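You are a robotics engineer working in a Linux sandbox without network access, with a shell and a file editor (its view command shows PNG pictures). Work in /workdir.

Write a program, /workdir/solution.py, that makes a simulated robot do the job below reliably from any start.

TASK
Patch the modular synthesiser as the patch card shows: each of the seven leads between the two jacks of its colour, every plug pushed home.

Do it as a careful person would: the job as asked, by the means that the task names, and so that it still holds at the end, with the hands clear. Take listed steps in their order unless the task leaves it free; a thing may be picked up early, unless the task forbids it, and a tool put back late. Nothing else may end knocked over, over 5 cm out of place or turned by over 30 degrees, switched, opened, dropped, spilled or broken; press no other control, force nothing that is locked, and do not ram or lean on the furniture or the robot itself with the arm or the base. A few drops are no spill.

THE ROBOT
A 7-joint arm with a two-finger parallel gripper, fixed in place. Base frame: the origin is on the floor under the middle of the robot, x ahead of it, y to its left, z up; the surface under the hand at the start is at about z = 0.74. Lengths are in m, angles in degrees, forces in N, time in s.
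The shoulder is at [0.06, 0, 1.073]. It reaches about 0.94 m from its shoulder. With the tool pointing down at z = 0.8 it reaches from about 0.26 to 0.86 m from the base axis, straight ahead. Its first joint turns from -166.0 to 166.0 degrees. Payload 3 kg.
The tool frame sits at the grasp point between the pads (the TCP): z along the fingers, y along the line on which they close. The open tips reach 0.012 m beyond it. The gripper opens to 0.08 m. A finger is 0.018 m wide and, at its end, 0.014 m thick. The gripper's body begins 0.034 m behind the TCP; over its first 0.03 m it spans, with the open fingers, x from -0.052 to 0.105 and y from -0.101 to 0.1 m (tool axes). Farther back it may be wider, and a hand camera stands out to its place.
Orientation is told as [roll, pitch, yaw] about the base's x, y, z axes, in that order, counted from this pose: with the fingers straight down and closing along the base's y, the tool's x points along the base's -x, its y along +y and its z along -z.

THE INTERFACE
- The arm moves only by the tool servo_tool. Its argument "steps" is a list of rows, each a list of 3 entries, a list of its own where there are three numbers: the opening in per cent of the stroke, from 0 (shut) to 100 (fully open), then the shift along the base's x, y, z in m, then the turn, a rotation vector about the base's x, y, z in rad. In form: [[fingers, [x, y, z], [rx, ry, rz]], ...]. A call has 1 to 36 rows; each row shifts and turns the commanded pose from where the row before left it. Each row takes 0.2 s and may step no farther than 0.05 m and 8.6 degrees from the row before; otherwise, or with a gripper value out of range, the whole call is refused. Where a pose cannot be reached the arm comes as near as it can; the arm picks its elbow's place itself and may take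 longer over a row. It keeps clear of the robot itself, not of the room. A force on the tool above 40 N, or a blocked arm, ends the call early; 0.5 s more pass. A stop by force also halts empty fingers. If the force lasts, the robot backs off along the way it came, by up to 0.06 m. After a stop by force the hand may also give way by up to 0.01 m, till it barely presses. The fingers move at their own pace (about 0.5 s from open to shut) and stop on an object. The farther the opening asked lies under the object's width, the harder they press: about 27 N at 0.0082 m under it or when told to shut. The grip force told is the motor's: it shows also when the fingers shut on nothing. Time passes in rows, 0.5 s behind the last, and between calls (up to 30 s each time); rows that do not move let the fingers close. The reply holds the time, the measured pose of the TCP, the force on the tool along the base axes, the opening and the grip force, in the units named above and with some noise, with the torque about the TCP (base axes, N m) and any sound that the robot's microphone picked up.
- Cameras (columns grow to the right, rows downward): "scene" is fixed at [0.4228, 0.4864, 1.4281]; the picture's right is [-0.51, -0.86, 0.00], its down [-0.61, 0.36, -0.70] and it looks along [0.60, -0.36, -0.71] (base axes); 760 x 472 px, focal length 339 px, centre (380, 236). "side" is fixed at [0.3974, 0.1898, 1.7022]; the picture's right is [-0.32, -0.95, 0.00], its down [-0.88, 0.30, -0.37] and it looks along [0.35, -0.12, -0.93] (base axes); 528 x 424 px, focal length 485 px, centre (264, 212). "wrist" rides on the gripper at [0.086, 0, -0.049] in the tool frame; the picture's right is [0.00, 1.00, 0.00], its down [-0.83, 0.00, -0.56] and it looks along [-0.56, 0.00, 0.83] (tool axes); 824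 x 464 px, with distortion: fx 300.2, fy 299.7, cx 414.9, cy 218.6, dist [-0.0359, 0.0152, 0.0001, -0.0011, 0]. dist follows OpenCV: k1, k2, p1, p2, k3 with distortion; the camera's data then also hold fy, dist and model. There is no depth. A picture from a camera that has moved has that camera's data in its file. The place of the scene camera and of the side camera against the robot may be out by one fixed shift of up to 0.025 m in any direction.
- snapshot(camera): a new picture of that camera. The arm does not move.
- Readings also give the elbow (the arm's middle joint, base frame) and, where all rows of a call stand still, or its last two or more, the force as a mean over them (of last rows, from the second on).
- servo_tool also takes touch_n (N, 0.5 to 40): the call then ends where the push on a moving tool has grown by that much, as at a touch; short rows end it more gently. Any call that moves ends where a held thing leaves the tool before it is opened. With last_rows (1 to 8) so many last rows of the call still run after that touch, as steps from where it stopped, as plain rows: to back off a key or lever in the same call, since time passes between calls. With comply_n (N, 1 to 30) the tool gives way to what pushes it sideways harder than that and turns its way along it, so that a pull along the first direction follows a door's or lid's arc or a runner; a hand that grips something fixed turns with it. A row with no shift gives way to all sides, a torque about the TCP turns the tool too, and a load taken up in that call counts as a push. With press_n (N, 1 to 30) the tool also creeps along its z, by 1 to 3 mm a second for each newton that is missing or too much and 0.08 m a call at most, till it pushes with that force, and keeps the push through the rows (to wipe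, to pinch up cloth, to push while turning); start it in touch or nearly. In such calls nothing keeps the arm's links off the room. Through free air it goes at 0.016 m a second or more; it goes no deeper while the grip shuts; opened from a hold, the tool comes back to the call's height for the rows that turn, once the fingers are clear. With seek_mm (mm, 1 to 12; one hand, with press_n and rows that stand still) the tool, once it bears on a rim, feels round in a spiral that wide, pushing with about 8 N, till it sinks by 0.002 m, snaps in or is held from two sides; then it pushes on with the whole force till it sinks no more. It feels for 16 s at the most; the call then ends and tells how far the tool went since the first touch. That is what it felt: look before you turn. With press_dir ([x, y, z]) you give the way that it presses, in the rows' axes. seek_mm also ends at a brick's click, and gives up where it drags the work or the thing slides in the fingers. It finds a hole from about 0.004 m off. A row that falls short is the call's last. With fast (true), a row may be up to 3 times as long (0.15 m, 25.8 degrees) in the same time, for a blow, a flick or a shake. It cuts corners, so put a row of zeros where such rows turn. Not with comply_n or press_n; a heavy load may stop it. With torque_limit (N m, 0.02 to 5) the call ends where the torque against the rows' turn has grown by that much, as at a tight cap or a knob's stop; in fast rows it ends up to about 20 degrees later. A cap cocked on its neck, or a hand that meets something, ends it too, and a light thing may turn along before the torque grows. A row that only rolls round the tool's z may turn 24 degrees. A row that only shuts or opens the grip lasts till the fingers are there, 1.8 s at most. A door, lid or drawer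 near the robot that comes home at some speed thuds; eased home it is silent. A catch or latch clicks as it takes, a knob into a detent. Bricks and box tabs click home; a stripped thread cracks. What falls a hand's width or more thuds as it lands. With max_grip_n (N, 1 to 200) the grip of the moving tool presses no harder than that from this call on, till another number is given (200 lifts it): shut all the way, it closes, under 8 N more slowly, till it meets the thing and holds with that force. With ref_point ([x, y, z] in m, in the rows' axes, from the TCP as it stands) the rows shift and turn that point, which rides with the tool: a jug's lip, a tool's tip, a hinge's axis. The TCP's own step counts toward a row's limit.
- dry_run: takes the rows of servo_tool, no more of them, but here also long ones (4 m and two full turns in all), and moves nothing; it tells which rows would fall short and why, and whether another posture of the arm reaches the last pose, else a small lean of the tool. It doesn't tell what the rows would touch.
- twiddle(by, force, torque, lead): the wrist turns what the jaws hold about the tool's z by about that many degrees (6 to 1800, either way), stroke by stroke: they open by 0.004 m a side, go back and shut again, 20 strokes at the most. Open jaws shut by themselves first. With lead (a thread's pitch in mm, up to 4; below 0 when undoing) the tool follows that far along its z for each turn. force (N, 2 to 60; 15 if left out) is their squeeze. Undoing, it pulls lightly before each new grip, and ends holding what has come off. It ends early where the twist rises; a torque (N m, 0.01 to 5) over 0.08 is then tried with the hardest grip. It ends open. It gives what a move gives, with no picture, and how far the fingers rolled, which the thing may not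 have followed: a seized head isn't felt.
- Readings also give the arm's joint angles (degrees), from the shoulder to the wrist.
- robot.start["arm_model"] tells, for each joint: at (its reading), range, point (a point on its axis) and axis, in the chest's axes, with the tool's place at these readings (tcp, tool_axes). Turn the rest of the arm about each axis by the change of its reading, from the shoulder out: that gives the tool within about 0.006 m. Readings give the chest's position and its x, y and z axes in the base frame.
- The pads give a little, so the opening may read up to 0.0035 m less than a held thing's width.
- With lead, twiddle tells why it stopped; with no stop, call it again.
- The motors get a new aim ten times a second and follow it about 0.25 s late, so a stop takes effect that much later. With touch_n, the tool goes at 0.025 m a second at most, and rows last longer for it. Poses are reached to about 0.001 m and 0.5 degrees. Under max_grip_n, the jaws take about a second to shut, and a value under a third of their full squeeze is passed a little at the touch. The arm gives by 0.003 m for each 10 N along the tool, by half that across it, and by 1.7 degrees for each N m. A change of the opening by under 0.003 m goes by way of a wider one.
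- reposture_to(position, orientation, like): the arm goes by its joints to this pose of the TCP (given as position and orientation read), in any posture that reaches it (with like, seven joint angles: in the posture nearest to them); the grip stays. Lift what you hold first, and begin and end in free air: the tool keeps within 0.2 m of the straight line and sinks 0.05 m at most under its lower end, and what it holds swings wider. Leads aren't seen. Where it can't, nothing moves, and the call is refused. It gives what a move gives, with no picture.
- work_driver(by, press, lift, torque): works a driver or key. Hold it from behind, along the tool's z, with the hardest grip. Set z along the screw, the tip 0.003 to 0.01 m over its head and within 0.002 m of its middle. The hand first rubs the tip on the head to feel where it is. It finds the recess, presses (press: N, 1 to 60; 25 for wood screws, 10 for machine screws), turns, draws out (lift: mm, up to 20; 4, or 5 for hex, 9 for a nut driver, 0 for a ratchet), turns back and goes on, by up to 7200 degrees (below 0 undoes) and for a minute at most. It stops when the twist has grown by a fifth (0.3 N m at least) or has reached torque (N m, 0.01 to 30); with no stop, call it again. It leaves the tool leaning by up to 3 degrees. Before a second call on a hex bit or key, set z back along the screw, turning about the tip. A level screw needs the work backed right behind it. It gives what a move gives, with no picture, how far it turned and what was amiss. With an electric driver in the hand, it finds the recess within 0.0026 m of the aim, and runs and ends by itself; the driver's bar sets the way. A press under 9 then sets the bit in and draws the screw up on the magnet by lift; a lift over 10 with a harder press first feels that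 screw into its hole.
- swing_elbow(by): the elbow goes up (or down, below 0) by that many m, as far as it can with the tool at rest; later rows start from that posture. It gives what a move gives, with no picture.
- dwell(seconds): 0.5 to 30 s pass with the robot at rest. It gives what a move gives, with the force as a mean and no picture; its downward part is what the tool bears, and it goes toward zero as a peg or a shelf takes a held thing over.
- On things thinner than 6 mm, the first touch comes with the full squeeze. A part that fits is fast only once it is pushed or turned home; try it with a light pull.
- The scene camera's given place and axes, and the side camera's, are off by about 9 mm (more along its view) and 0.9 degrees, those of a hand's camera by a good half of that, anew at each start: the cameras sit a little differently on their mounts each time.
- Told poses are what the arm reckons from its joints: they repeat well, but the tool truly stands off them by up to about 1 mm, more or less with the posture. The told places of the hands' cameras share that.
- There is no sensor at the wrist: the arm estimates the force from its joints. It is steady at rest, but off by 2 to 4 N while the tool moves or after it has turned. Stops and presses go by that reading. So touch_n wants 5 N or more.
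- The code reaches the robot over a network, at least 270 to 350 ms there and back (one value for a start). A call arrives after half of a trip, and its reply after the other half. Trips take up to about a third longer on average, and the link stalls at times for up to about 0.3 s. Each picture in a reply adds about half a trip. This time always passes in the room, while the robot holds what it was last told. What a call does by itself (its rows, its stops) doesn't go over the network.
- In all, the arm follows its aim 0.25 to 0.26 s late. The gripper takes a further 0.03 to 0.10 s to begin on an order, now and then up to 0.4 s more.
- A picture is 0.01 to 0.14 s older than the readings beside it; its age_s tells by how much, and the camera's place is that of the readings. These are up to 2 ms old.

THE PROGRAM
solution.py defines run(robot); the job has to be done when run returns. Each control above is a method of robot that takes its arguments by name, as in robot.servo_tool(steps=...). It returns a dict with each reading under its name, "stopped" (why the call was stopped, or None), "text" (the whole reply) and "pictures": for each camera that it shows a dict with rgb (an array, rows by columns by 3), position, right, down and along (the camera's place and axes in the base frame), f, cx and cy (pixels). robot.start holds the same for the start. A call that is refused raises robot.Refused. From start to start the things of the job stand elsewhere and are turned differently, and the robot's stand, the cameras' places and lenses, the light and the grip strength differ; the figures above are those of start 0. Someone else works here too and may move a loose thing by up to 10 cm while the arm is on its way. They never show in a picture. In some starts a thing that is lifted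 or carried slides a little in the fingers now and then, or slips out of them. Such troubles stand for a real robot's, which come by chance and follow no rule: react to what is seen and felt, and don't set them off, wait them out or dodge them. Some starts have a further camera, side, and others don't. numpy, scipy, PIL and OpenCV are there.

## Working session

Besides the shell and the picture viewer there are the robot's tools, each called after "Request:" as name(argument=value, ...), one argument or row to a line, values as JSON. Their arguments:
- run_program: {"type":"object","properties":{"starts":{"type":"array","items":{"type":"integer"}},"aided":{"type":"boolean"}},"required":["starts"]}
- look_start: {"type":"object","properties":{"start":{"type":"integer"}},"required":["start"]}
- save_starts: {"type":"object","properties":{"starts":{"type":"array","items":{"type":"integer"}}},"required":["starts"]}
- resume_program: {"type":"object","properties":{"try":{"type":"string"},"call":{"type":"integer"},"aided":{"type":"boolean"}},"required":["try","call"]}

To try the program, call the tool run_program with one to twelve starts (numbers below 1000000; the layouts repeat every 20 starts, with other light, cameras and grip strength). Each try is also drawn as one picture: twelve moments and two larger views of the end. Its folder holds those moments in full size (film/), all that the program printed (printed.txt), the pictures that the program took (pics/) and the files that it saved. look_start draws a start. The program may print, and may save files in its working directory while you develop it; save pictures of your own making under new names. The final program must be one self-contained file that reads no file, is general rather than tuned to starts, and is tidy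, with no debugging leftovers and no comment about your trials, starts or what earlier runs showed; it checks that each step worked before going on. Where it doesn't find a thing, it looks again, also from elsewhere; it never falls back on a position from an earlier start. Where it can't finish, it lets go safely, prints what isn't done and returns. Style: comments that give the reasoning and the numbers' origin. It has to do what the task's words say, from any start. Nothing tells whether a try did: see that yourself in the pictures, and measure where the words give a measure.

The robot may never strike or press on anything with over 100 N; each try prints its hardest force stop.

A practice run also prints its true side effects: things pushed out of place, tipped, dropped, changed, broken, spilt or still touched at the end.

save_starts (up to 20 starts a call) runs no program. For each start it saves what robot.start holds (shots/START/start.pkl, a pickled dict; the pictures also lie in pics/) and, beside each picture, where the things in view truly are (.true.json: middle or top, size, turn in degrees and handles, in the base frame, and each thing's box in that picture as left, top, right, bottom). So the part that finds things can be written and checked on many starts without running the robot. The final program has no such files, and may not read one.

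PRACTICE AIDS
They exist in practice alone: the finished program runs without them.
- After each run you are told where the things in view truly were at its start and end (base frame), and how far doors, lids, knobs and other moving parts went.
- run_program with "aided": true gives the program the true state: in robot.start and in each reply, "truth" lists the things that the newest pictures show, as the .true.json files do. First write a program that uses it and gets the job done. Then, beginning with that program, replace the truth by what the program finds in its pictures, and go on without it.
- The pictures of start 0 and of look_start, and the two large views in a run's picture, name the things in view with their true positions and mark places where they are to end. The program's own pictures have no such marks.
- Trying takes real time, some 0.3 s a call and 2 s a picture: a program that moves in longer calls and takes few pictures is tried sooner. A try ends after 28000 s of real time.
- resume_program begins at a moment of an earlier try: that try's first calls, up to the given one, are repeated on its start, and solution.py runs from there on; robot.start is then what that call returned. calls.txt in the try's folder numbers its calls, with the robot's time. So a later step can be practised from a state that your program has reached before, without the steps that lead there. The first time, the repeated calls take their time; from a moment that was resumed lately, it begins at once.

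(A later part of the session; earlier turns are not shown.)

```bash
cd /workdir; cat dev/src/50_arm.py dev/src/60_grips.py
```

```text
# ---------------------------------------------------------------- the arm

SHOULDER = np.array([0.06, 0.0, 1.073])
WRIST_CAMERA = np.array([0.086, 0.0, -0.049])   # in the tool frame
STROKE = 80 * MM


class Pose:
    """A place of the TCP with the tool's yaw, lean and roll (see attitude)."""

    def __init__(self, position, yaw, lean, roll=0.0):
        self.position, self.lean, self.roll = np.array(position, float), lean, roll
        # The last joint lets the tool turn from -119 to 209 degrees off the arm's own
        # direction.  Counting the yaw within that span makes every turn go the open way round.
        middle = bearing(self.position - SHOULDER) + 45.0
        self.yaw = middle + wrap(yaw - middle)
        self.angles = np.array([self.yaw, lean, roll])
        self.frame = Frame(self.position, attitude(*self.angles))

    @classmethod
    def placing(cls, tool_point, target, *angles):
        """The pose that brings a point of the tool frame to the target."""
        return cls(target - attitude(*angles) @ tool_point, *angles)

    def shifted(self, shift):
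        return Pose(self.position + shift, *self.angles)

    def at_height(self, z):
        return Pose(raised(self.position, z), *self.angles)

    def backed(self, distance):
        return self.shifted(-distance * self.frame.axes[:, 2])

    def towards(self, goal, step, swing):
        """Evenly spaced poses up to and including the goal."""
        shift, turned = goal.position - self.position, goal.angles - self.angles
        count = int(max(norm(shift) / step, norm(turned) / swing)) + 1
        return [Pose(self.position + share * shift, *(self.angles + share * turned))
                for share in np.arange(1, count + 1) / count]


class Mishap(Exception):
    """A step did not work; the job can go on from a fresh look."""


class Arm:
    """Moves in absolute poses, always reckoned from the last reading, so that errors don't add up."""

    def __init__(self, robot):
        self.robot = robot
        self.reading = robot.start
        self.opening = min(robot.start['width'], STROKE)
        self.mount = np.zeros(6)
        self.sounds = []

    @property
    def tool(self):
        turned = Rotation.from_euler('xyz', self.reading['orientation'], degrees=True).as_matrix()
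        return Frame(self.reading['position'], turned @ FINGERS_DOWN)

    @property
    def pose(self):
        yaw, roll, lean = Rotation.from_matrix(self.tool.axes @ FINGERS_DOWN).as_euler('ZXY', degrees=True)
        return Pose(self.tool.origin, yaw, lean, roll)

    @property
    def width(self):
        return self.reading['width']

    @property
    def load(self):
        """The upward force on the tool; its zero drifts as the arm turns, so only changes count."""
        return self.reading['contact_force'][2]

    def _row(self, shift=(0, 0, 0), rotation=(0, 0, 0)):
        return [100 * self.opening / STROKE, [float(x) for x in shift], [float(x) for x in rotation]]

    def _rows(self, goals, step, swing):
        rows, pose, frame = [], self.pose, self.tool
        for goal in goals:
            for pose in pose.towards(goal, step, swing):
                rotation = Rotation.from_matrix(pose.frame.axes @ frame.axes.T).as_rotvec()
                rows.append(self._row(pose.position - frame.origin, rotation))
                frame = pose.frame
        return rows

    def _note(self, reading):
        self.reading = reading
        for line in reading['text'].splitlines():
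            if line.startswith('heard'):
                self.sounds += [sound for sound in ('snap', 'pop') if sound in line]

    def _run(self, rows, **options):
        """Runs the rows and tells why they stopped early, if they did."""
        for first in range(0, len(rows), 36):
            self._note(self.robot.servo_tool(steps=rows[first:first + 36], **options))
            if self.reading['stopped']:
                return self.reading['stopped']
        return None

    def move(self, *goals, step=0.045):
        """Through free air: any stop, or ending away from the last goal, is a mishap."""
        stop = self._run(self._rows(goals, step, 7.5))
        if stop:
            raise Mishap(stop)
        if norm(self.tool.origin - goals[-1].position) > 15 * MM:
            raise Mishap('the arm fell short')

    def feel(self, force, *goals, step=2 * MM):
        """Slowly through the goals; tells whether the push grew by the force before the end."""
        return bool(self._run(self._rows(goals, step, 4.0), touch_n=force))

    def ease(self, unloaded):
        """Takes the push off: under load the arm's aim lies deeper than the tool, by 0.4 mm a newton."""
        if self.load > unloaded + 4:
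            self._run([self._row((self.load - unloaded) * 0.4 * MM * UP)])

    def reaches(self, *goals):
        return 'fall short' not in self.robot.dry_run(steps=self._rows(goals, 0.1, 25.0)[:36])['text']

    def reposture(self, pose, joints):
        angles = Rotation.from_matrix(pose.frame.axes @ FINGERS_DOWN).as_euler('xyz', degrees=True)
        try:
            self._note(self.robot.reposture_to(position=pose.position.tolist(), orientation=angles.tolist(),
                                               like=[float(angle) for angle in joints]))
        except self.robot.Refused:
            return False
        return True

    def settle(self, pose):
        """Goes to a pose in free air, and if it can, ends with the elbow up and the wrist unfolded."""
        azimuth = bearing(pose.position - SHOULDER)
        for _ in range(2):                      # the way by the joints may be open only from the pose itself
            joints = self.reading['joint angles']
            if (abs(joints[2]) > 30 or abs(joints[4]) > 60) and self.reposture(
                    pose, [azimuth, -10, 0, 135, 0, 70, azimuth - pose.yaw]):
                return
            if norm(self.tool.origin - pose.position) > 5 * MM:
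                self.move(pose)

    def fingers(self, opening):
        self.opening = opening
        self._run([self._row()] * 3)

    def look(self):
        return View(self.robot.snapshot(camera='wrist')['pictures']['wrist']).mounted(self.mount)


# ---------------------------------------------------------------- choosing a grip
# A plug lies level and has to go in upright.  The hand takes it leaning 45 degrees over the
# cable and plugs it leaning 45 degrees the other way: more either way, and the hand's body or
# its camera would meet the table.  A plug that can't be taken so is first pinched from above
# and laid on the free table in front of the synthesiser.

PLUG_LEAN = 45.0
PLUG_AXIS = attitude(0, PLUG_LEAN).T @ -heading(0)      # towards the pin, in the tool frame
PLUG_BELOW = attitude(0, PLUG_LEAN).T @ -UP
GRIP_BEHIND_FRONT = 21 * MM                     # the pads then bear on the barrel's rear half
FINGER_WIDTH, FINGER_THICKNESS = 18 * MM, 14 * MM
PLAY = 8 * MM                                   # between the open pads and what they come down on
APPROACH_OPENING = 2 * BARREL_RADIUS + PLAY
HOVER = 60 * MM                                 # back along the fingers: the camera then looks past them


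def hand_outline():
    """Points on the hand in the tool frame, from the robot's description and from side views."""
    fingers = [(x, side * y, z) for x in (-9, 9) for side in (-1, 1) for y, z in ((23, 12), (30, -25))]
    body = [(side * x, y, z) for side in (-1, 1) for x, z in ((20, -34), (32, -60), (32, -90))
            for y in range(-100, 101, 20)]
    camera = [(x, y, z) for x, z in ((-52, -44), (60, -34), (105, -34), (105, -70)) for y in (-40, 0, 40)]
    wrist = [radius * heading(angle) + z * UP for angle in range(0, 360, 30)
             for radius, z in ((50, -110), (50, -130), (52, -150), (60, -175), (65, -200), (65, -270))]
    return np.array(fingers + body + camera + wrist) * MM


HAND = hand_outline()


def touch_height(lean, roll=0.0):
    """The TCP's height when the fingertips are on the table; measured by touch at several leans."""
    lowered = (APPROACH_OPENING / 2 + FINGER_THICKNESS) * abs(np.sin(np.radians(roll)))
    return np.interp(abs(lean), [0, 15, 25], [0.7522, 0.7543, 0.755]) + lowered


def strain(pose):
    """0 well within the arm's reach, rising to 1 and beyond at its limits.

    The wrist lies 0.21 m behind the TCP and 0.088 m off the tool's axis.  The arm spans up to
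    0.715 m to it; under 0.3 m the forearm comes into line with the tool, and the wrist flips.
    """
    along = pose.frame.axes[:, 2]
    way = pose.position - 0.2104 * along - SHOULDER
    ahead = way @ along
    span = np.hypot(ahead, norm(way - ahead * along) - 0.088)
    turned = pose.yaw - bearing(pose.position - SHOULDER)
    return max(0.0, (span - 0.68) / 0.03, (0.32 - span) / 0.06, (0.33 - norm(pose.position[:2])) / 0.04,
               (abs(turned - 45) - 145) / 12)


def clearance(pose, panel, card, plugged):
    """The hand's distance from the card and from the synthesiser with its knobs and plugs."""
    points = pose.frame.world(HAND)
    boxes = [((0, 0), CASE, 0.0), ((0, 24 * MM), (165 * MM, 12 * MM), 22 * MM)]     # middle, half size, top
    boxes += [(jack_point(jack)[:2], (15 * MM, 10 * MM), 45 * MM) for jack in plugged]
    local = panel.local(points)
    gaps = [np.maximum((np.abs(local[:, :2] - middle) - half).max(1), local[:, 2] - top) for middle, half, top in boxes]
    u, _, w = card.local(points).T
    return np.min(gaps + [np.max([np.abs(u) - CARD_SIZE[0] / 2, w, points[:, 2] - 1.0], axis=0)])


class Grip:
    """A way to take a piece of a lead: a plug ready for a jack, or a pinch that only serves to move it."""

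    def __init__(self, piece, shape, pose, opening, cost):
        self.piece, self.shape, self.pose, self.opening, self.cost = piece, shape, pose, opening, cost
        self.ready = pose.lean == PLUG_LEAN
        self.hover = pose.backed(HOVER)
        self.reversed = abs(wrap(pose.yaw - piece.yaw)) > 90      # the camera is on the cable's side

    @classmethod
    def on_plug(cls, plug):
        place = plug.world([0, GRIP_BEHIND_FRONT - BARREL_LENGTH / 2, 0])
        pose = Pose(raised(place, touch_height(PLUG_LEAN)), plug.yaw, PLUG_LEAN)
        return cls(plug, PLUG, pose, APPROACH_OPENING, 0.0)

    @classmethod
    def pinches(cls, piece, shape, cost):
        """A lead turns into line with the pads, so these may be askew.  A lean or a roll gains reach;
        rolled by more than 10 degrees, the higher pad would miss the barrel's widest part."""
        for askew, roll in [(0, 0), (-20, 0), (20, 0), (-35, 0), (35, 0)] + [(0, -10), (0, 10)] * (shape is PLUG):
            slant = np.radians(abs(askew))
            opening = shape.thickness / np.cos(slant) + FINGER_WIDTH * np.tan(slant) + PLAY
            for yaw in piece.yaw + askew + np.array([0, 180]):
                for lean in (0, -15, 15, 30):
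                    # The fingertips' middle, or their lower corner when leaning, comes down on the lead.
                    tips = np.array([-7 * MM * np.sign(lean), 0, 10 * MM])
                    pose = Pose.placing(tips, piece.origin, yaw, lean, roll).at_height(touch_height(lean, roll))
                    yield cls(piece, shape, pose, opening, cost + abs(askew) / 30 + abs(lean) / 50 + abs(roll) / 20)

    def is_like(self, other, distance):
        return (self.ready == other.ready and norm(self.pose.position - other.pose.position) < distance
                and norm(self.pose.angles - other.pose.angles) < 9 + 6 * self.ready)


def hindrance(grip, table, colour, plugged):
    """What the arm's reach, the room and other leads add to a grip's cost; infinite if they forbid it."""
    stretch = strain(grip.pose)
    if stretch > 1:
        return np.inf
    room = min(clearance(pose, table.panel, table.card, plugged) for pose in (grip.pose, grip.hover))
    overhang = table.overhang(grip.hover.frame.world(HAND)).max()       # a shelf may stand right beside the table
    if room < 4 * MM or overhang > (0.0 if grip.ready else 0.02):
        return np.inf
    clutter = table.clutter(colour, grip.piece, grip.pose.yaw, grip.opening / 2 + FINGER_THICKNESS)
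    if grip.ready and clutter > 25:
        return np.inf
    turned = abs(grip.pose.yaw - table.panel.yaw)
    return 2 * stretch + turned / 200 + clutter / 15 + max(0, 1 - room / 0.02) + 60 * max(0, overhang + 0.01)


def possible_grips(table, colour, plugged):
    """The grips on a lead that the map and the room allow."""
    def allowed(grips):
        for grip in grips:
            grip.cost += hindrance(grip, table, colour, plugged)
            if grip.cost < np.inf:
                yield grip

    cover = table.cover(colour)
    plugs = table.find(PLUG, cover, 3.5, 0.75)
    grips = list(allowed(Grip.on_plug(plug) for plug in plugs))
    for plug in plugs:
        grips += allowed(Grip.pinches(plug, PLUG, 3.0))
    return grips


def cable_grips(table, colour, plugged):
    cover = table.cover(colour)
    plugs = table.find(PLUG, cover, 3.5, 0.75)
    grips = []
    for cable in table.find(CABLE, cover, 1.2, 0.8):
        # Held near one end, the lead hangs with its plugs far apart.
        from_end = min([norm(cable.origin - plug.origin) for plug in plugs] + [0.15])
        for grip in Grip.pinches(cable, CABLE, 5.5 + 15 * from_end):
            grip.cost += hindrance(grip, table, colour, plugged)
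            if grip.cost < np.inf:
                grips.append(grip)
    return grips
```

```bash
cd /workdir; cat dev/src/70_job.py
```

```text
# ---------------------------------------------------------------- the job

TRAVEL_Z = TABLE_Z + 0.24       # the hand clears the plugged leads' arches
HANG_Z = TABLE_Z + 0.50         # a hanging lead clears the synthesiser
# The cable arches away from the camera's side of a held plug; its far pin then hangs this far
# below the TCP and this far to that side.
HANG_LENGTH, HANG_OFFSET = 0.345, 0.05

# Camera places in the panel's frame (mm), with the hand's yaw from the panel's and its lean.
CARD_STATIONS = [(0, -300, 330, 0, -27), (-60, -220, 300, -10, -30), (60, -220, 300, 10, -30)]
CLOSE_STATIONS = [(-100, -120, 170, -45, 5), (0, -120, 170, 0, 10), (100, -120, 170, 45, 5), (0, -170, 100, 0, -20)]
TABLE_STATIONS = [(260, -80, 310, -30, 10), (200, -230, 330, -20, 20), (0, -250, 300, 0, 30),
                  (-200, -230, 330, 20, 20), (-260, -80, 310, 30, 10)]
HOME_STATION = (0, -250, 280, 0, 20)


class Job:
    def __init__(self, robot):
        self.arm = Arm(robot)
        self.start_pictures = robot.start['pictures']
        self.panel = self.table = self.grey = self.patch = None
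        self.seated = {}                        # jack: the colour that is in it
        self.failed_grips = []
        self.below = None                       # how far the held plug's axis passes from the TCP
        self.edge = None                        # how far along that axis its barrel ends
        self.draws = 0

    # ------------------------------------------------------------ looking

    def station(self, u, v, height, yaw, lean):
        return Pose.placing(WRIST_CAMERA, self.panel.world(np.array([u, v, height]) * MM), self.panel.yaw + yaw, lean)

    def look_from(self, station):
        self.arm.move(self.station(*station))
        return self.arm.look()

    def map_table(self):
        self.table.renew(self.arm.look(), self.arm.tool)

    def survey(self):
        self.arm.opening = APPROACH_OPENING
        _, self.panel = max((spot_panel(View(self.start_pictures[camera])) for camera in ('scene', 'wrist')),
                            key=lambda found: found[0])
        overview = self.look_from(CARD_STATIONS[0])
        _, self.panel = spot_panel(overview)
        views = [self.look_from(station) for station in CLOSE_STATIONS]
        self.panel, self.arm.mount, counts = calibrate(views + [overview], self.panel)
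        print('panel', self.panel.origin, self.panel.yaw, counts)  #D
        self.grey = measure_grey([view.mounted(self.arm.mount) for view in views], self.panel)
        overview = overview.mounted(self.arm.mount)
        score, card = spot_card(overview, self.panel)
        self.patch = read_card(overview, card, self.grey)
        print('card', score, self.patch)  #D
        self.table = Table(self.panel, card, self.grey)
        self.arm.move(self.station(*HOME_STATION))
        for station in TABLE_STATIONS:
            self.arm.move(self.station(*station))
            self.map_table()
        self.table.find_edges()
        print('table', self.table.top.origin, self.table.top.yaw, self.table.half_size)  #D

    def go_home(self):
        """Up and in front of the synthesiser."""
        arm, home = self.arm, self.station(*HOME_STATION)
        pose = arm.pose
        if pose.position[2] < TRAVEL_Z:
            arm.move(pose.at_height(TRAVEL_Z) if pose.lean > -40 else
                     Pose(raised((pose.position + home.position) / 2, TRAVEL_Z), pose.yaw, -35))
        arm.settle(home)

    # ------------------------------------------------------------ taking hold

    def best_grip(self, colour, planned=None):
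        def cost(grip):
            return (grip.cost + sum(2.0 for failed in self.failed_grips if grip.is_like(failed, 20 * MM))
                    - (1.0 if planned and grip.is_like(planned, 12 * MM) else 0.0))

        grips = possible_grips(self.table, colour, self.seated)
        if min(map(cost, grips), default=np.inf) > 6:
            grips += cable_grips(self.table, colour, self.seated)
        return min(grips, key=cost, default=None)

    def close_in(self, colour):
        """Hovers over the best grip and returns it as seen from there, or None if there is none."""
        arm = self.arm
        grip = self.best_grip(colour)
        for _ in range(5):
            if grip is None:
                return None
            print('grip', colour, 'ready' if grip.ready else 'barrel' if grip.shape is PLUG else 'cable', (self.panel.local(grip.piece.origin) / MM).round(), (grip.pose.angles - (self.panel.yaw, 0, 0)).round(), round(grip.cost, 1))  #D
            way = [grip.hover]
            if not (norm(arm.pose.position - grip.hover.position) < 0.02 and norm(arm.pose.angles - grip.hover.angles) < 10):
                way = [arm.pose.at_height(max(arm.pose.position[2], TABLE_Z + 0.19)), grip.hover.at_height(TABLE_Z + 0.19)] + way
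            if not arm.reaches(*way, grip.pose):
                self.failed_grips += [grip] * 5
                grip = self.best_grip(colour)
                continue
            arm.move(*way)
            self.map_table()
            planned, grip = grip, self.best_grip(colour, grip)
            if grip and grip.is_like(planned, 12 * MM):
                return grip
        raise Mishap('no steady grip')

    def take(self, colour, grip):
        arm = self.arm
        self.failed_grips.append(grip)
        arm.opening = grip.opening
        arm.move(grip.pose.backed(16 * MM), step=0.02)
        arm.feel(14, grip.pose, step=4 * MM)
        if arm.tool.origin[2] > grip.pose.position[2] + 2.5 * MM:
            raise Mishap('the fingers came down on something')
        arm.fingers(0.0)
        self.below = arm.tool.origin[2] - LYING_Z
        arm.move(arm.pose.shifted(0.02 * UP), step=0.01)
        if not (7.5 * MM if grip.ready else 1 * MM) < arm.width < 10.5 * MM:
            raise Mishap('the fingers did not get the lead alone')
        if grip.ready and not self.measure_held(colour):
            raise Mishap('no plug shows between the pads')
        self.failed_grips.pop()
        self.table.forget(colour)

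    def measure_held(self, colour):
        """Finds where the held plug's barrel ends, and tells whether it was seen.

        Along the axis the picture changes from the barrel's colour to bare metal, whatever lies behind.
        """
        if not 7.5 * MM < self.arm.width < 10.5 * MM:
            raise Mishap('no barrel sits between the pads')
        view, tool = self.arm.look(), self.arm.tool
        pitch = 0.25 * MM
        along = np.arange(6 * MM, 42 * MM, pitch)
        strip = [[step * PLUG_AXIS + self.below * PLUG_BELOW + (0, side * MM, 0) for side in (-1, -0.5, 0, 0.5, 1)]
                 for step in along]
        hues = hue(view.sample(tool.world(strip)).mean(1)) - self.grey
        way = np.array(HUES[colour])
        half = 12
        drop = np.convolve(hues @ way / (way @ way), np.repeat([-1 / half, 1 / half], half), 'valid')
        end = drop.argmax() + half
        # A cable that crosses the view may fake that change, but not with grey metal after it.
        seen = drop.max() > 0.4 and norm(hues[end + 6:end + 24].mean(0)) < 0.45
        print('held', colour, round((along[end] - pitch / 2) / MM, 1), round(drop.max(), 2), round(norm(hues[end + 6:end + 24].mean(0)), 2), seen)  #D
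        if seen:
            self.edge = along[end] - pitch / 2
            if self.edge < 15.5 * MM:           # the fingertips would reach the panel before the barrel
                raise Mishap('the plug has slid between the pads')
        return seen

    # ------------------------------------------------------------ moving a lead

    def crowding(self, start, end, width):
        """Area (square mm) of leads in a lane on the table."""
        lane = Frame.facing(start, bearing(end - start))
        spots = lane.world(Grid((-width / 2, width / 2), (0, norm(end - start)), 2 * MM).points())
        return 4 * self.table.sample(self.table.covered * self.table.on_top, spots).sum()

    def awkwardness(self, colour, plug):
        """The cost of taking a plug from where it is to be laid, given that it may miss that place a little."""
        return (min(hindrance(Grip.on_plug(plug), self.table, colour, self.seated), 20)
                + self.crowding(plug.world([0, -0.04, 0]), plug.world([0, 0.04, 0]), 0.09) / 150
                + 100 * max(0, self.table.overhang(plug.origin) + 0.06))

    def landing(self, colour, jack, slant):
        """Where the free plug of a lead in this jack is best laid: far enough out for the leaning
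        hand to clear the case, and near enough for the cable to stay slack."""
        anchor = raised(self.panel.world(jack_point(jack)), LYING_Z)
        plugs = [(abs(angle - slant) / 25 + abs(distance - 0.22) * 40,
                  Frame.facing(anchor - distance * heading(self.panel.yaw + angle), self.panel.yaw + angle))
                 for angle in range(-42, 43, 7) for distance in (0.18, 0.2, 0.22, 0.235)]
        return min(plugs, key=lambda entry: entry[0] + self.awkwardness(colour, entry[1]))[1]

    def hang(self, over):
        """Lifts the held lead till it hangs free, and takes it over a pose."""
        pose = self.arm.pose
        inward = np.clip(norm(pose.position[:2]), 0.42, 0.62) / norm(pose.position[:2])
        self.arm.move(Pose(raised(pose.position * (2 + inward) / 3, TABLE_Z + 0.15), *pose.angles),
                      Pose(raised(pose.position * inward, HANG_Z), pose.yaw, 10.0))
        self.arm.settle(over.at_height(HANG_Z))

    def release_pose(self, grip, plug):
        """Where the pinching hand lets go, for the plug to drop the last few mm onto that place."""
        poses = [Pose.placing(np.array([0, 0, 10 * MM]), plug.origin, plug.yaw + 180 * grip.reversed, lean)
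                 .at_height(touch_height(lean) + 3 * MM + 0.4 * MM * abs(lean - grip.pose.lean))
                 for lean in (-15, 0, 15, 30) if abs(lean - grip.pose.lean) <= 30]
        return min(poses, key=lambda pose: 30 * strain(pose) + abs(pose.lean - grip.pose.lean) / 3)

    def put_down(self, pose):
        self.arm.move(pose.shifted(15 * MM * UP), step=0.02)
        self.arm.feel(10, pose, step=4 * MM)
        self.arm.fingers(APPROACH_OPENING)
        self.arm.move(self.arm.pose.backed(0.05))

    def lay_out(self, colour, grip):
        """Trails the pinched lead across the free table in front of the synthesiser and lets go."""
        def cost(plug):
            tail, release = plug.world([0, 0.27, 0]), self.release_pose(grip, plug)
            return (self.awkwardness(colour, plug) + self.crowding(plug.origin, tail, 0.07) / 400
                    + 100 * max(0, self.table.overhang(tail) + 0.07) + 100 * max(0, self.panel.local(tail)[1] + 0.14)
                    + 100 * max(0, 0.36 - norm(tail[:2])) + 3 * strain(release))

        plug = min((Frame.facing(self.table.frame.world([side * u, v, 0]), self.panel.yaw + side * angle)
                    for side in (-1, 1) for u in (0.06, 0.12, 0.18) for v in np.arange(-0.30, -0.16, 0.033)
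                    for angle in (75, 90, 105, 120)), key=cost)
        print('lay', (self.panel.local(plug.origin) / MM).round(), round(plug.yaw - self.panel.yaw), round(cost(plug), 1))  #D
        release = self.release_pose(grip, plug)
        start = Pose(raised(plug.world([0, 0.27, 0]), TABLE_Z + HANG_LENGTH + 0.02), release.yaw, 0)
        self.hang(start)
        self.arm.move(start, release.shifted(0.04 * UP), step=0.03)
        self.put_down(release)

    def draw_out(self, colour, grip, jack):
        """Moves the pinched end of a lead that is in this jack away from the case.

        The cable has mostly looped round its neighbours and would pull the plug back,
        so the way leads over the jack, high enough to lift the cable clear of them.
        """
        arm, plug = self.arm, self.landing(colour, jack, 0)
        anchor = self.panel.world(jack_point(jack))
        if grip.shape is PLUG:
            release, length = self.release_pose(grip, plug), 1.0
        else:                                   # how much cable lies beyond the pinch isn't known
            way = plug.origin - grip.piece.origin
            release, length = grip.pose.shifted(way * min(1.0, 0.06 / norm(way)) + 4 * MM * UP), 0.6
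        print('draw', (self.panel.local(plug.origin) / MM).round(), (release.angles - (self.panel.yaw, 0, 0)).round())  #D

        def above(share, height):
            place = anchor + share * (release.position - anchor)
            return Pose(raised(place, PANEL_Z + height * length), release.yaw, max(release.lean, 0) * share)

        # From 0.09 m up, the hand's body turns above the seated plugs.
        arm.move(arm.pose.at_height(TABLE_Z + 0.09), above(0.5, 0.2), step=0.03)
        if arm.feel(7, above(0.35, 0.295), step=5 * MM):        # a seated plug comes out at 8 N
            print('taut', arm.pose.position[2] - PANEL_Z)  #D
        share = (arm.pose.position[2] - PANEL_Z) / length / 0.295
        arm.move(above(0.75, 0.23 * share), above(1.0, 0.12), step=0.02)
        self.put_down(release)

    # ------------------------------------------------------------ plugging

    def plug_yaw(self, jack):
        row, column = jack
        return self.panel.yaw + (12 if (row, column + 1) in self.seated else 22)

    def over(self, point, height, yaw, offset=0.0, tilt=0.0):
        """The pose that has the held pin's tip over a point of the panel, supposing that it is
        offset ahead of its place in the hand and tilted that way."""
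        tip = (self.edge + PIN_LENGTH) * PLUG_AXIS + (self.below + offset) * PLUG_BELOW
        return Pose.placing(tip, self.panel.world(point + height * UP), yaw, tilt - PLUG_LEAN)

    def carry_first(self, colour, jack):
        """Lands the hanging plug well in front of the jack and draws the cable out straight from there."""
        arm, plug = self.arm, self.landing(colour, jack, -21)
        print('lane', (self.panel.local(plug.origin) / MM).round(), round(plug.yaw - self.panel.yaw))  #D
        swung = self.panel.yaw + 55             # the wrist folds over more easily with the hand turned aside
        start = plug.world([0, -0.035, 0]) - HANG_OFFSET * heading(swung)
        end = self.over(jack_point(jack), 40 * MM, swung - 15)

        def on_the_way(share, height, lean):
            return Pose(raised(start + share * (end.position - start), TABLE_Z + height), swung, lean)

        self.hang(on_the_way(0, 0, 15))
        arm.move(on_the_way(0, HANG_LENGTH, 12), on_the_way(0.17, 0.295, 5), on_the_way(0.45, 0.235, -15),
                 on_the_way(0.75, 0.17, -36), end, self.over(jack_point(jack), 28 * MM, self.plug_yaw(jack)), step=0.03)

    def carry_second(self, first, jack):
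        """Takes the free plug to its jack from behind, so that the slack comes to lie beyond the knobs."""
        arm = self.arm
        anchor, target = jack_point(first), jack_point(jack)
        u = (anchor[0] + target[0]) / 2
        swung = self.panel.yaw + 50
        arm.move(arm.pose.shifted(0.06 * UP), Pose(self.panel.world([anchor[0], -0.17, 0.15]), swung, 5),
                 self.over(np.array([u, -0.07, 0]), 0.17, swung),
                 self.over(np.array([u, 0.075, 0]), 0.145, swung),
                 self.over(np.array([u, 0.085, 0]), 0.085, swung),
                 self.over(target, 0.07, swung - 10),
                 self.over(target, 0.04, self.plug_yaw(jack)), step=0.03)

    def insert(self, colour, jack):
        """Feels for the jack with the pin, and pushes the plug home.

        The camera can't tell how the plug is tilted between the pads.  Mostly the cable held its tail
        off the table, which puts the pin ahead; a knock or a slip may have turned it either way.
        """
        arm, yaw, point = self.arm, self.plug_yaw(jack), jack_point(jack)
        self.measure_held(colour)
        if not arm.reaches(self.over(point, -20 * MM, yaw)):
            arm.move(self.over(point, 0.11, yaw))
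            azimuth = bearing(arm.pose.position - SHOULDER)
            arm.reposture(arm.pose, [azimuth + 35, 28, -35, 125, 145, 15, -135])
        arm.sounds.clear()
        for offset, tilt in ((0, 0), (2.7, 9), (-3, -4), (5.5, 12), (-6, -6), (8.5, 12), (-9, -6)):
            def at(height):
                return self.over(point, height, yaw, offset * MM, tilt)

            arm.move(at(10 * MM), step=0.015)
            arm.move(at(4 * MM), step=0.003)
            unloaded = arm.load
            arm.feel(11, at(-7.5 * MM))
            depth = at(0.0).position[2] - arm.tool.origin[2]
            print('poke', offset, tilt, round(depth / MM, 1), round(arm.load - unloaded))  #D
            # Beside the jack's nut the pin gets 3 mm deep at the most.
            if depth > 3.5 * MM and self.push_home(jack, depth, unloaded):
                break
            arm.move(arm.pose.shifted((at(8 * MM).position[2] - arm.tool.origin[2]) * UP), step=0.005)
        else:
            raise Mishap('the plug did not go into its jack')
        self.seated[jack] = colour
        arm.fingers(14 * MM)
        arm.move(arm.pose.backed(0.03), arm.pose.backed(0.05).shifted(0.04 * UP), step=0.015)
        arm.opening = APPROACH_OPENING

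    def push_home(self, jack, depth, unloaded):
        """Pushes a plug whose pin is this deep in the jack, and tells whether it snapped in.

        It takes 9 N, but jams when 4 degrees askew; then the hand leans about the jack's mouth.
        """
        arm, mouth = self.arm, self.panel.world(jack_point(jack))
        entered = arm.pose
        pivot = arm.tool.local(mouth)
        for tilt in (0, 6, -5, 11):
            if 'snap' in arm.sounds:
                break
            lean = np.clip(entered.lean + tilt, -PLUG_LEAN - 7, -PLUG_LEAN + 17)
            pose = Pose.placing(pivot, mouth, entered.yaw, lean)
            arm.ease(unloaded)
            if tilt:
                arm.feel(15, pose)
            home = pose.shifted((depth - PIN_LENGTH - 3 * MM) * UP)
            lowest = PANEL_Z + 14 * MM          # the fingertips are then on the panel
            arm.feel(16, home.at_height(max(home.position[2], lowest)))
            print('push', tilt, arm.sounds, round((PIN_LENGTH - depth - pose.position[2] + arm.tool.origin[2]) / MM, 1), round(arm.load - unloaded))  #D
        arm.ease(unloaded)
        return 'snap' in arm.sounds

    def unplug(self, colour, jack):
        arm, yaw = self.arm, self.plug_yaw(jack)
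        self.below, self.edge = touch_height(PLUG_LEAN) - LYING_Z, GRIP_BEHIND_FRONT
        hold = self.over(jack_point(jack), -PIN_LENGTH, yaw)
        arm.move(Pose(hold.backed(0.1).position + 0.07 * UP, yaw + 30, -PLUG_LEAN), hold.backed(0.05))
        arm.move(hold, step=0.01)
        arm.fingers(0.0)
        arm.move(hold.shifted(0.03 * UP), step=0.003)
        del self.seated[jack]
        self.table.forget(colour)

    def recover(self, colour):
        """After a mishap: lays down whatever is in the fingers, in front of the synthesiser."""
        arm, jack = self.arm, self.patch[colour][1]
        if arm.opening == 0.0 and arm.width > 1 * MM and arm.pose.position[2] > TABLE_Z + 0.045:
            plug = self.landing(colour, jack, 0)
            release = Grip.on_plug(plug).pose.shifted(4 * MM * UP)
            height = max(arm.pose.position[2] + 0.04, PANEL_Z + 0.15)
            arm.move(arm.pose.at_height(arm.pose.position[2] + 0.04),
                     Pose(raised(plug.world([0, 0.07, 0]), height), self.panel.yaw + 50, 5),
                     release.shifted(0.08 * UP), step=0.03)
            self.put_down(release)
        arm.fingers(APPROACH_OPENING)

    def patch_lead(self, colour):
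        second, first = self.patch[colour]
        self.go_home()
        self.map_table()
        if first not in self.seated:
            self.draws = 0
            cover = self.table.cover(colour)
            middle = np.median(self.table.points[cover > 0.5], axis=0)
            if norm(self.panel.local(middle)[:2] - (0, -0.22)) > 0.16:
                nearest = min(TABLE_STATIONS, key=lambda station: norm(self.station(*station).position[:2] - middle[:2]))
                self.arm.move(self.station(*nearest))
                self.map_table()
            grip = self.close_in(colour)
            if grip is None:
                raise Mishap('no grip')
            self.take(colour, grip)
            if grip.ready:
                self.carry_first(colour, first)
                self.insert(colour, first)
            else:
                self.lay_out(colour, grip)
        else:
            self.draws += 1
            grip = self.close_in(colour) if self.draws < 5 else None
            if grip is None:
                self.draws = 0
                self.go_home()
                self.unplug(colour, first)
                self.carry_first(colour, first)
                self.insert(colour, first)
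                return
            self.take(colour, grip)
            if grip.ready:
                self.carry_second(first, second)
                self.insert(colour, second)
            else:
                self.draw_out(colour, grip, first)

    def run(self):
        self.survey()
        for colour in sorted(self.patch, key=lambda colour: self.patch[colour][0][1])[:LEADS]:
            for _ in range(ATTEMPTS):
                if all(jack in self.seated for jack in self.patch[colour]):
                    break
                print('=====', colour, len(self.seated))  #D
                try:
                    self.patch_lead(colour)
                except Mishap as mishap:
                    print('MISHAP', colour, mishap)  #D
                    self.recover(colour)
            else:
                if not all(jack in self.seated for jack in self.patch[colour]):
                    break
        self.go_home()
        self.arm.look()
        print('seated', len(self.seated))  #D


def run(robot):
    Job(robot).run()
```

```bash
cd /workdir; cat dev/build.sh dev/debug.py dev/opt.py dev/ev.sh dev/stat.py dev/mp.py; python3 dev/stat.py 013
```

```text
#!/bin/bash
# build.sh [extra files]: sources + extras + the logging wrapper
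cd /workdir; cat dev/src/*.py "$@" dev/debug.py > solution.py; python3 -m py_compile solution.py && rm -rf __pycache__


# ---- development wrapper
import pickle as _pickle, time as _time, traceback as _tb
np.set_printoptions(precision=4, suppress=True, linewidth=200)
_KNOWN = ('t','position','orientation','contact_force','ft_torque','width','gripper_force','joint angles','elbow','chest position','chest axes','stops so far','mean force','truth')
_log = open('log.txt', 'w', buffering=1)
_print = print
def print(*a, **k):
    _print(*a, file=_log, **k)
class _Logged:
    def __init__(s, robot):
        s._r = robot; s.start = robot.start; s.Refused = robot.Refused; s.n = 0; s.calls = 0; s.last = robot.start; s.t0 = _time.time(); s.truth = None
    def __getattr__(s, name):
        f = getattr(s._r, name)
        def call(**k):
            t = _time.time(); r = f(**k); s.calls += 1
            if name == 'snapshot':
                cam = k['camera']; s.truth = r.get('truth')
                _pickle.dump(dict(pic=r['pictures'][cam], r={a: b for a, b in s.last.items() if a != 'pictures'}, truth=s.truth), open('s%03d_%s.pkl' % (s.calls, cam), 'wb'))
                print('   #%d snap %s' % (s.calls, cam), _true(s.truth))
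            elif 'position' in r and name != 'dry_run':
                s.last = r
                extra = [l[:150] for l in r['text'].split('\n') if l.split(':')[0] not in _KNOWN and not l.startswith('joints allow')]
                print('   #%d %s[%s] t=%.1f w=%.0f p=%s o=%s f=%s g=%.4f q=%s e=%s %s %s' % (s.calls, name[:5], len(k.get('steps', [])), r['t'], _time.time() - s.t0, r['position'], r['orientation'], r.get('mean force', r['contact_force']), r['width'], [round(q) for q in r['joint angles']], [round(q, 2) for q in r['elbow']], {a: b for a, b in k.items() if a != 'steps'} or '', extra or ''))
            else:
                print('   #%d %s %s' % (s.calls, name, r['text'][:300].replace('\n', ' | ')))
            return r
        return call
_NOW = {}
def _true(truth):
    if not truth or 'colour' not in _NOW: return ''
    P = _NOW['job'].panel
    return ' '.join('%s t%d' % ((P.local(t['centre']) * 1000).round().astype(int).tolist(), t['tilt']) for t in truth if _NOW['colour'] in t['name'] and 'plug' in t['name'])
_patch_lead = Job.patch_lead
def _pl(self, colour):
    _NOW.update(job=self, colour=colour)
    _pickle.dump(dict(panel=(self.panel.origin, self.panel.axes), card=(self.table.card.origin, self.table.card.axes), mount=self.arm.mount, grey=self.grey, top=(self.table.top.origin, self.table.top.axes, self.table.half_size)), open('state.pkl', 'wb'))
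    return _patch_lead(self, colour)
Job.patch_lead = _pl
_inner = run
def run(robot):
    global _ROBOT
    _ROBOT = _Logged(robot)
    try:
        _inner(_ROBOT)
    except Exception:
        print(_tb.format_exc()); _print(_tb.format_exc()[-600:])
    _print(''.join(l for l in open('log.txt') if l.startswith(('MISHAP','seated')))[:500], end='')
    _print('END wall %.0f calls %d' % (_time.time() - _ROBOT.t0, _ROBOT.calls))
LEADS, ATTEMPTS = 7, 8
#!/bin/bash
# ev.sh run [from-pattern] : events, with truth of the snapshot before 'grip' lines
awk '/snap wrist/{t=$0; sub(/ snap wrist/,"",t); sub(/^ +/,"",t); gsub(/, /," ",t)} /^(=====|grip|lay|lane|draw|taut|poke|push|MISHAP|seated|Trace|  File|[A-Za-z]*Error|check|look)/{ s=$0; gsub(/\. /," ",s); gsub(/\.\]/,"]",s); gsub(/ +/," ",s); if ($1=="grip"||$1=="MISHAP"||$1=="poke") {if (t!=last) s=s " | " t; last=t}; print s}' /workdir/runs/$1/log.txt | sed -n "/${2:-=====}/,\$p"
import sys,re,glob,numpy as np
FR=dict(red=0,orange=1,yellow=2,green=3,blue=4,purple=6,pink=9)
for d in sorted(glob.glob(f'/workdir/runs/{sys.argv[1]}_start*')):
    L=open(d+'/log.txt').read().split('\n'); out=[]; col=None; pend=None; truth=''
    for l in L:
        if l.startswith('====='):
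            c=l.split()[1]
            if c!=col: out.append('\n  '+c[:3]+':')
            col=c
        elif 'snap wrist' in l: truth=l
        elif l.startswith('lane'): pend='L%s>'%l.split()[-1]
        elif l.startswith('draw'): pend='D>'
        elif l.startswith('lay'): out.append('lay')
        elif l.startswith('taut'): out.append('T'+l[4:].replace(' ','')[:9])
        elif l.startswith('poke'): out.append('.')
        elif l.startswith('push'): out.append('S' if 'snap' in l else 'j')
        elif l.startswith('MISHAP'): out.append('!'+''.join(w[0] for w in l.split()[2:7])); pend=None
        elif l.startswith('grip') and pend:
            u=(FR[col]-5.5)*28; ps=[tuple(map(int,m)) for m in re.findall(r'\[(-?\d+), (-?\d+), (-?\d+)\] t(\d+)',truth)]
            ps=[p for p in ps if not (abs(p[0]-u)<4 and abs(p[1]+43)<4)]
            if not ps: g=re.findall(r'-?\d+',l); ps=[(int(g[0]),int(g[1]),0,-1)]
            p=ps[0]; out.append('%s(%d,%d t%d %s)'%(pend,p[0]-u,-43-p[1],p[3],l.split()[2][0])); pend=None
    print(d.split('/')[-1],' '.join(out).replace('. ','.'))
exec(open('/workdir/dev/lib.py').read())
# mp.py cols scale crop(r0,r1,c0,c1|-) run:n,n ... ; upright mosaics
cols,scale=int(sys.argv[1]),float(sys.argv[2]); crop=[int(x) for x in sys.argv[3].split(',')] if sys.argv[3]!='-' else [0,464,0,824]
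ims=[]
for a in sys.argv[4:]:
    run,ns=a.split(':')
    for n in ns.split(','):
        im=(shots(run)[-1] if n=='last' else shot(run,int(n)))['pic']['rgb'][crop[0]:crop[1],crop[2]:crop[3]][::-1,::-1]
        ims.append(label(cv2.resize(im,None,fx=scale,fy=scale,interpolation=cv2.INTER_AREA if scale<1 else cv2.INTER_CUBIC),run[-2:].strip('t')+':'+n))
save('a',tile(ims,cols))
013_start0 
  red: !nsg lay ..j j j j .....!tpdng .j j j j .S L-21>(-35,179 t67 c) !tfdng .S L-21>(-36,187 t73 b) .j j j j .S 
  yel: .S L-21>(-90,105 t90 r) D>(-31,148 t75 b) D>(-21,184 t75 b) D>(-8,191 t75 r) ..S 
  blu: lay .S L-21>(-81,137 t71 b) D>(-14,151 t75 b) D>(-10,176 t75 b) D>(-10,177 t75 b) .j j S L-21>(-99,185 t75 r) .j j j j .S 
  gre: lay .j j j j .j j j j ..j j j j ...j j j j !tpdng lay ..j j j j ..j j j j ...!tpdng .S L-21>(-78,137 t90 b) D>(-12,165 t75 b) D>(-5,200 t75 r) ..j j j j ..j j j j ...!tpdng
013_start1 
  red: lay .j j j j .S L14>(7,124 t89 c) D>(174,178 t57 c) D>(48,215 t90 r) .S 
  yel: lay .S L-21>(-80,149 t79 r) !nsg D>(-17,164 t90 b) D>(-1,201 t75 r) .S 
  blu: lay .j j j j .j j j j ..j j j j ...!tpdng !tphsb ..j j j j ..j j j j ...!tpdng ..j j j j ..S L-21>(-89,212 t81 r) !tphsb .j j j j .j j j j .j j j j .j j j j .j j j j .j j j j .j j j j !tpdng .S 
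  gre: lay .j j j j .S L-21>(-87,147 t81 b) D>(-7,190 t79 r) .S 
  ora: lay .S L-21>(-97,154 t75 c) D>(-50,157 t80 b) D>(-43,131 t78 b) D>(-44,105 t80 b) .S L-21>(-53,135 t75 b) !tfcdo
013_start10 
  red: lay .S L-21>(-109,105 t75 c) !tfdng .S L-21>(-33,77 t90 b) !tfcdo !tfcdo !tfcdo
013_start16 
  red: lay ..j j j j .....!tpdng .j j j j .j j j j .....!tpdng .S L-21>(-161,178 t90 b) D>(8,224 t90 r) .S 
  yel: lay .j S L-21>(-68,115 t90 b) D>(-20,146 t75 b) D>(-10,176 t75 r) D>(-1,207 t75 r) ..j j j j ..j S 
  blu: .S L-21>(-86,135 t75 b) D>(-20,168 t75 b) D>(-12,208 t75 r) ..S 
  gre: lay .S L-21>(-77,115 t90 b) D>(-24,167 t75 b) D>(1,210 t75 r) .j j j j .S 
  ora: !tfcdo lay lay .S L-21>(-58,40 t-1 r) D>(-27,43 t-1 r) D>(-33,43 t-1 r) !tfdng .S
013_start2 
  red: lay ..S L0>(-2,129 t90 b) D>(10,233 t90 r) .S 
  yel: lay .S L-21>(-76,130 t90 b) D>(4,225 t90 r) .S 
  blu: lay ..S L-21>(-70,108 t63 b) D>(-2,209 t90 r) .S 
  gre: lay .S L-21>(-150,147 t75 b) D>(-7,197 t90 r) .S 
  ora: lay ..S L-21>(-67,100 t-1 b) D>(-32,124 t-1 b) D>(-28,125 t-1 b) D>(-30,129 t-1 b) .S L-21>(-4,55 t-1 b) .S
013_start7 
  red: lay .S L-7>(-68,107 t82 c) D>(-45,149 t70 c) !tfdng !tfdng !tfdng .S L-14>(-40,138 t72 c) !nsg
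```

```bash
cd /workdir; grep -E "poke|push|held|=====|MISHAP" runs/013_start0/printed.txt | head -120
```

```text
MISHAP red no steady grip
MISHAP red the plug did not go into its jack
MISHAP red the fingers did not get the lead alone
MISHAP green the plug did not go into its jack
MISHAP green the plug did not go into its jack
MISHAP green the plug did not go into its jack
```

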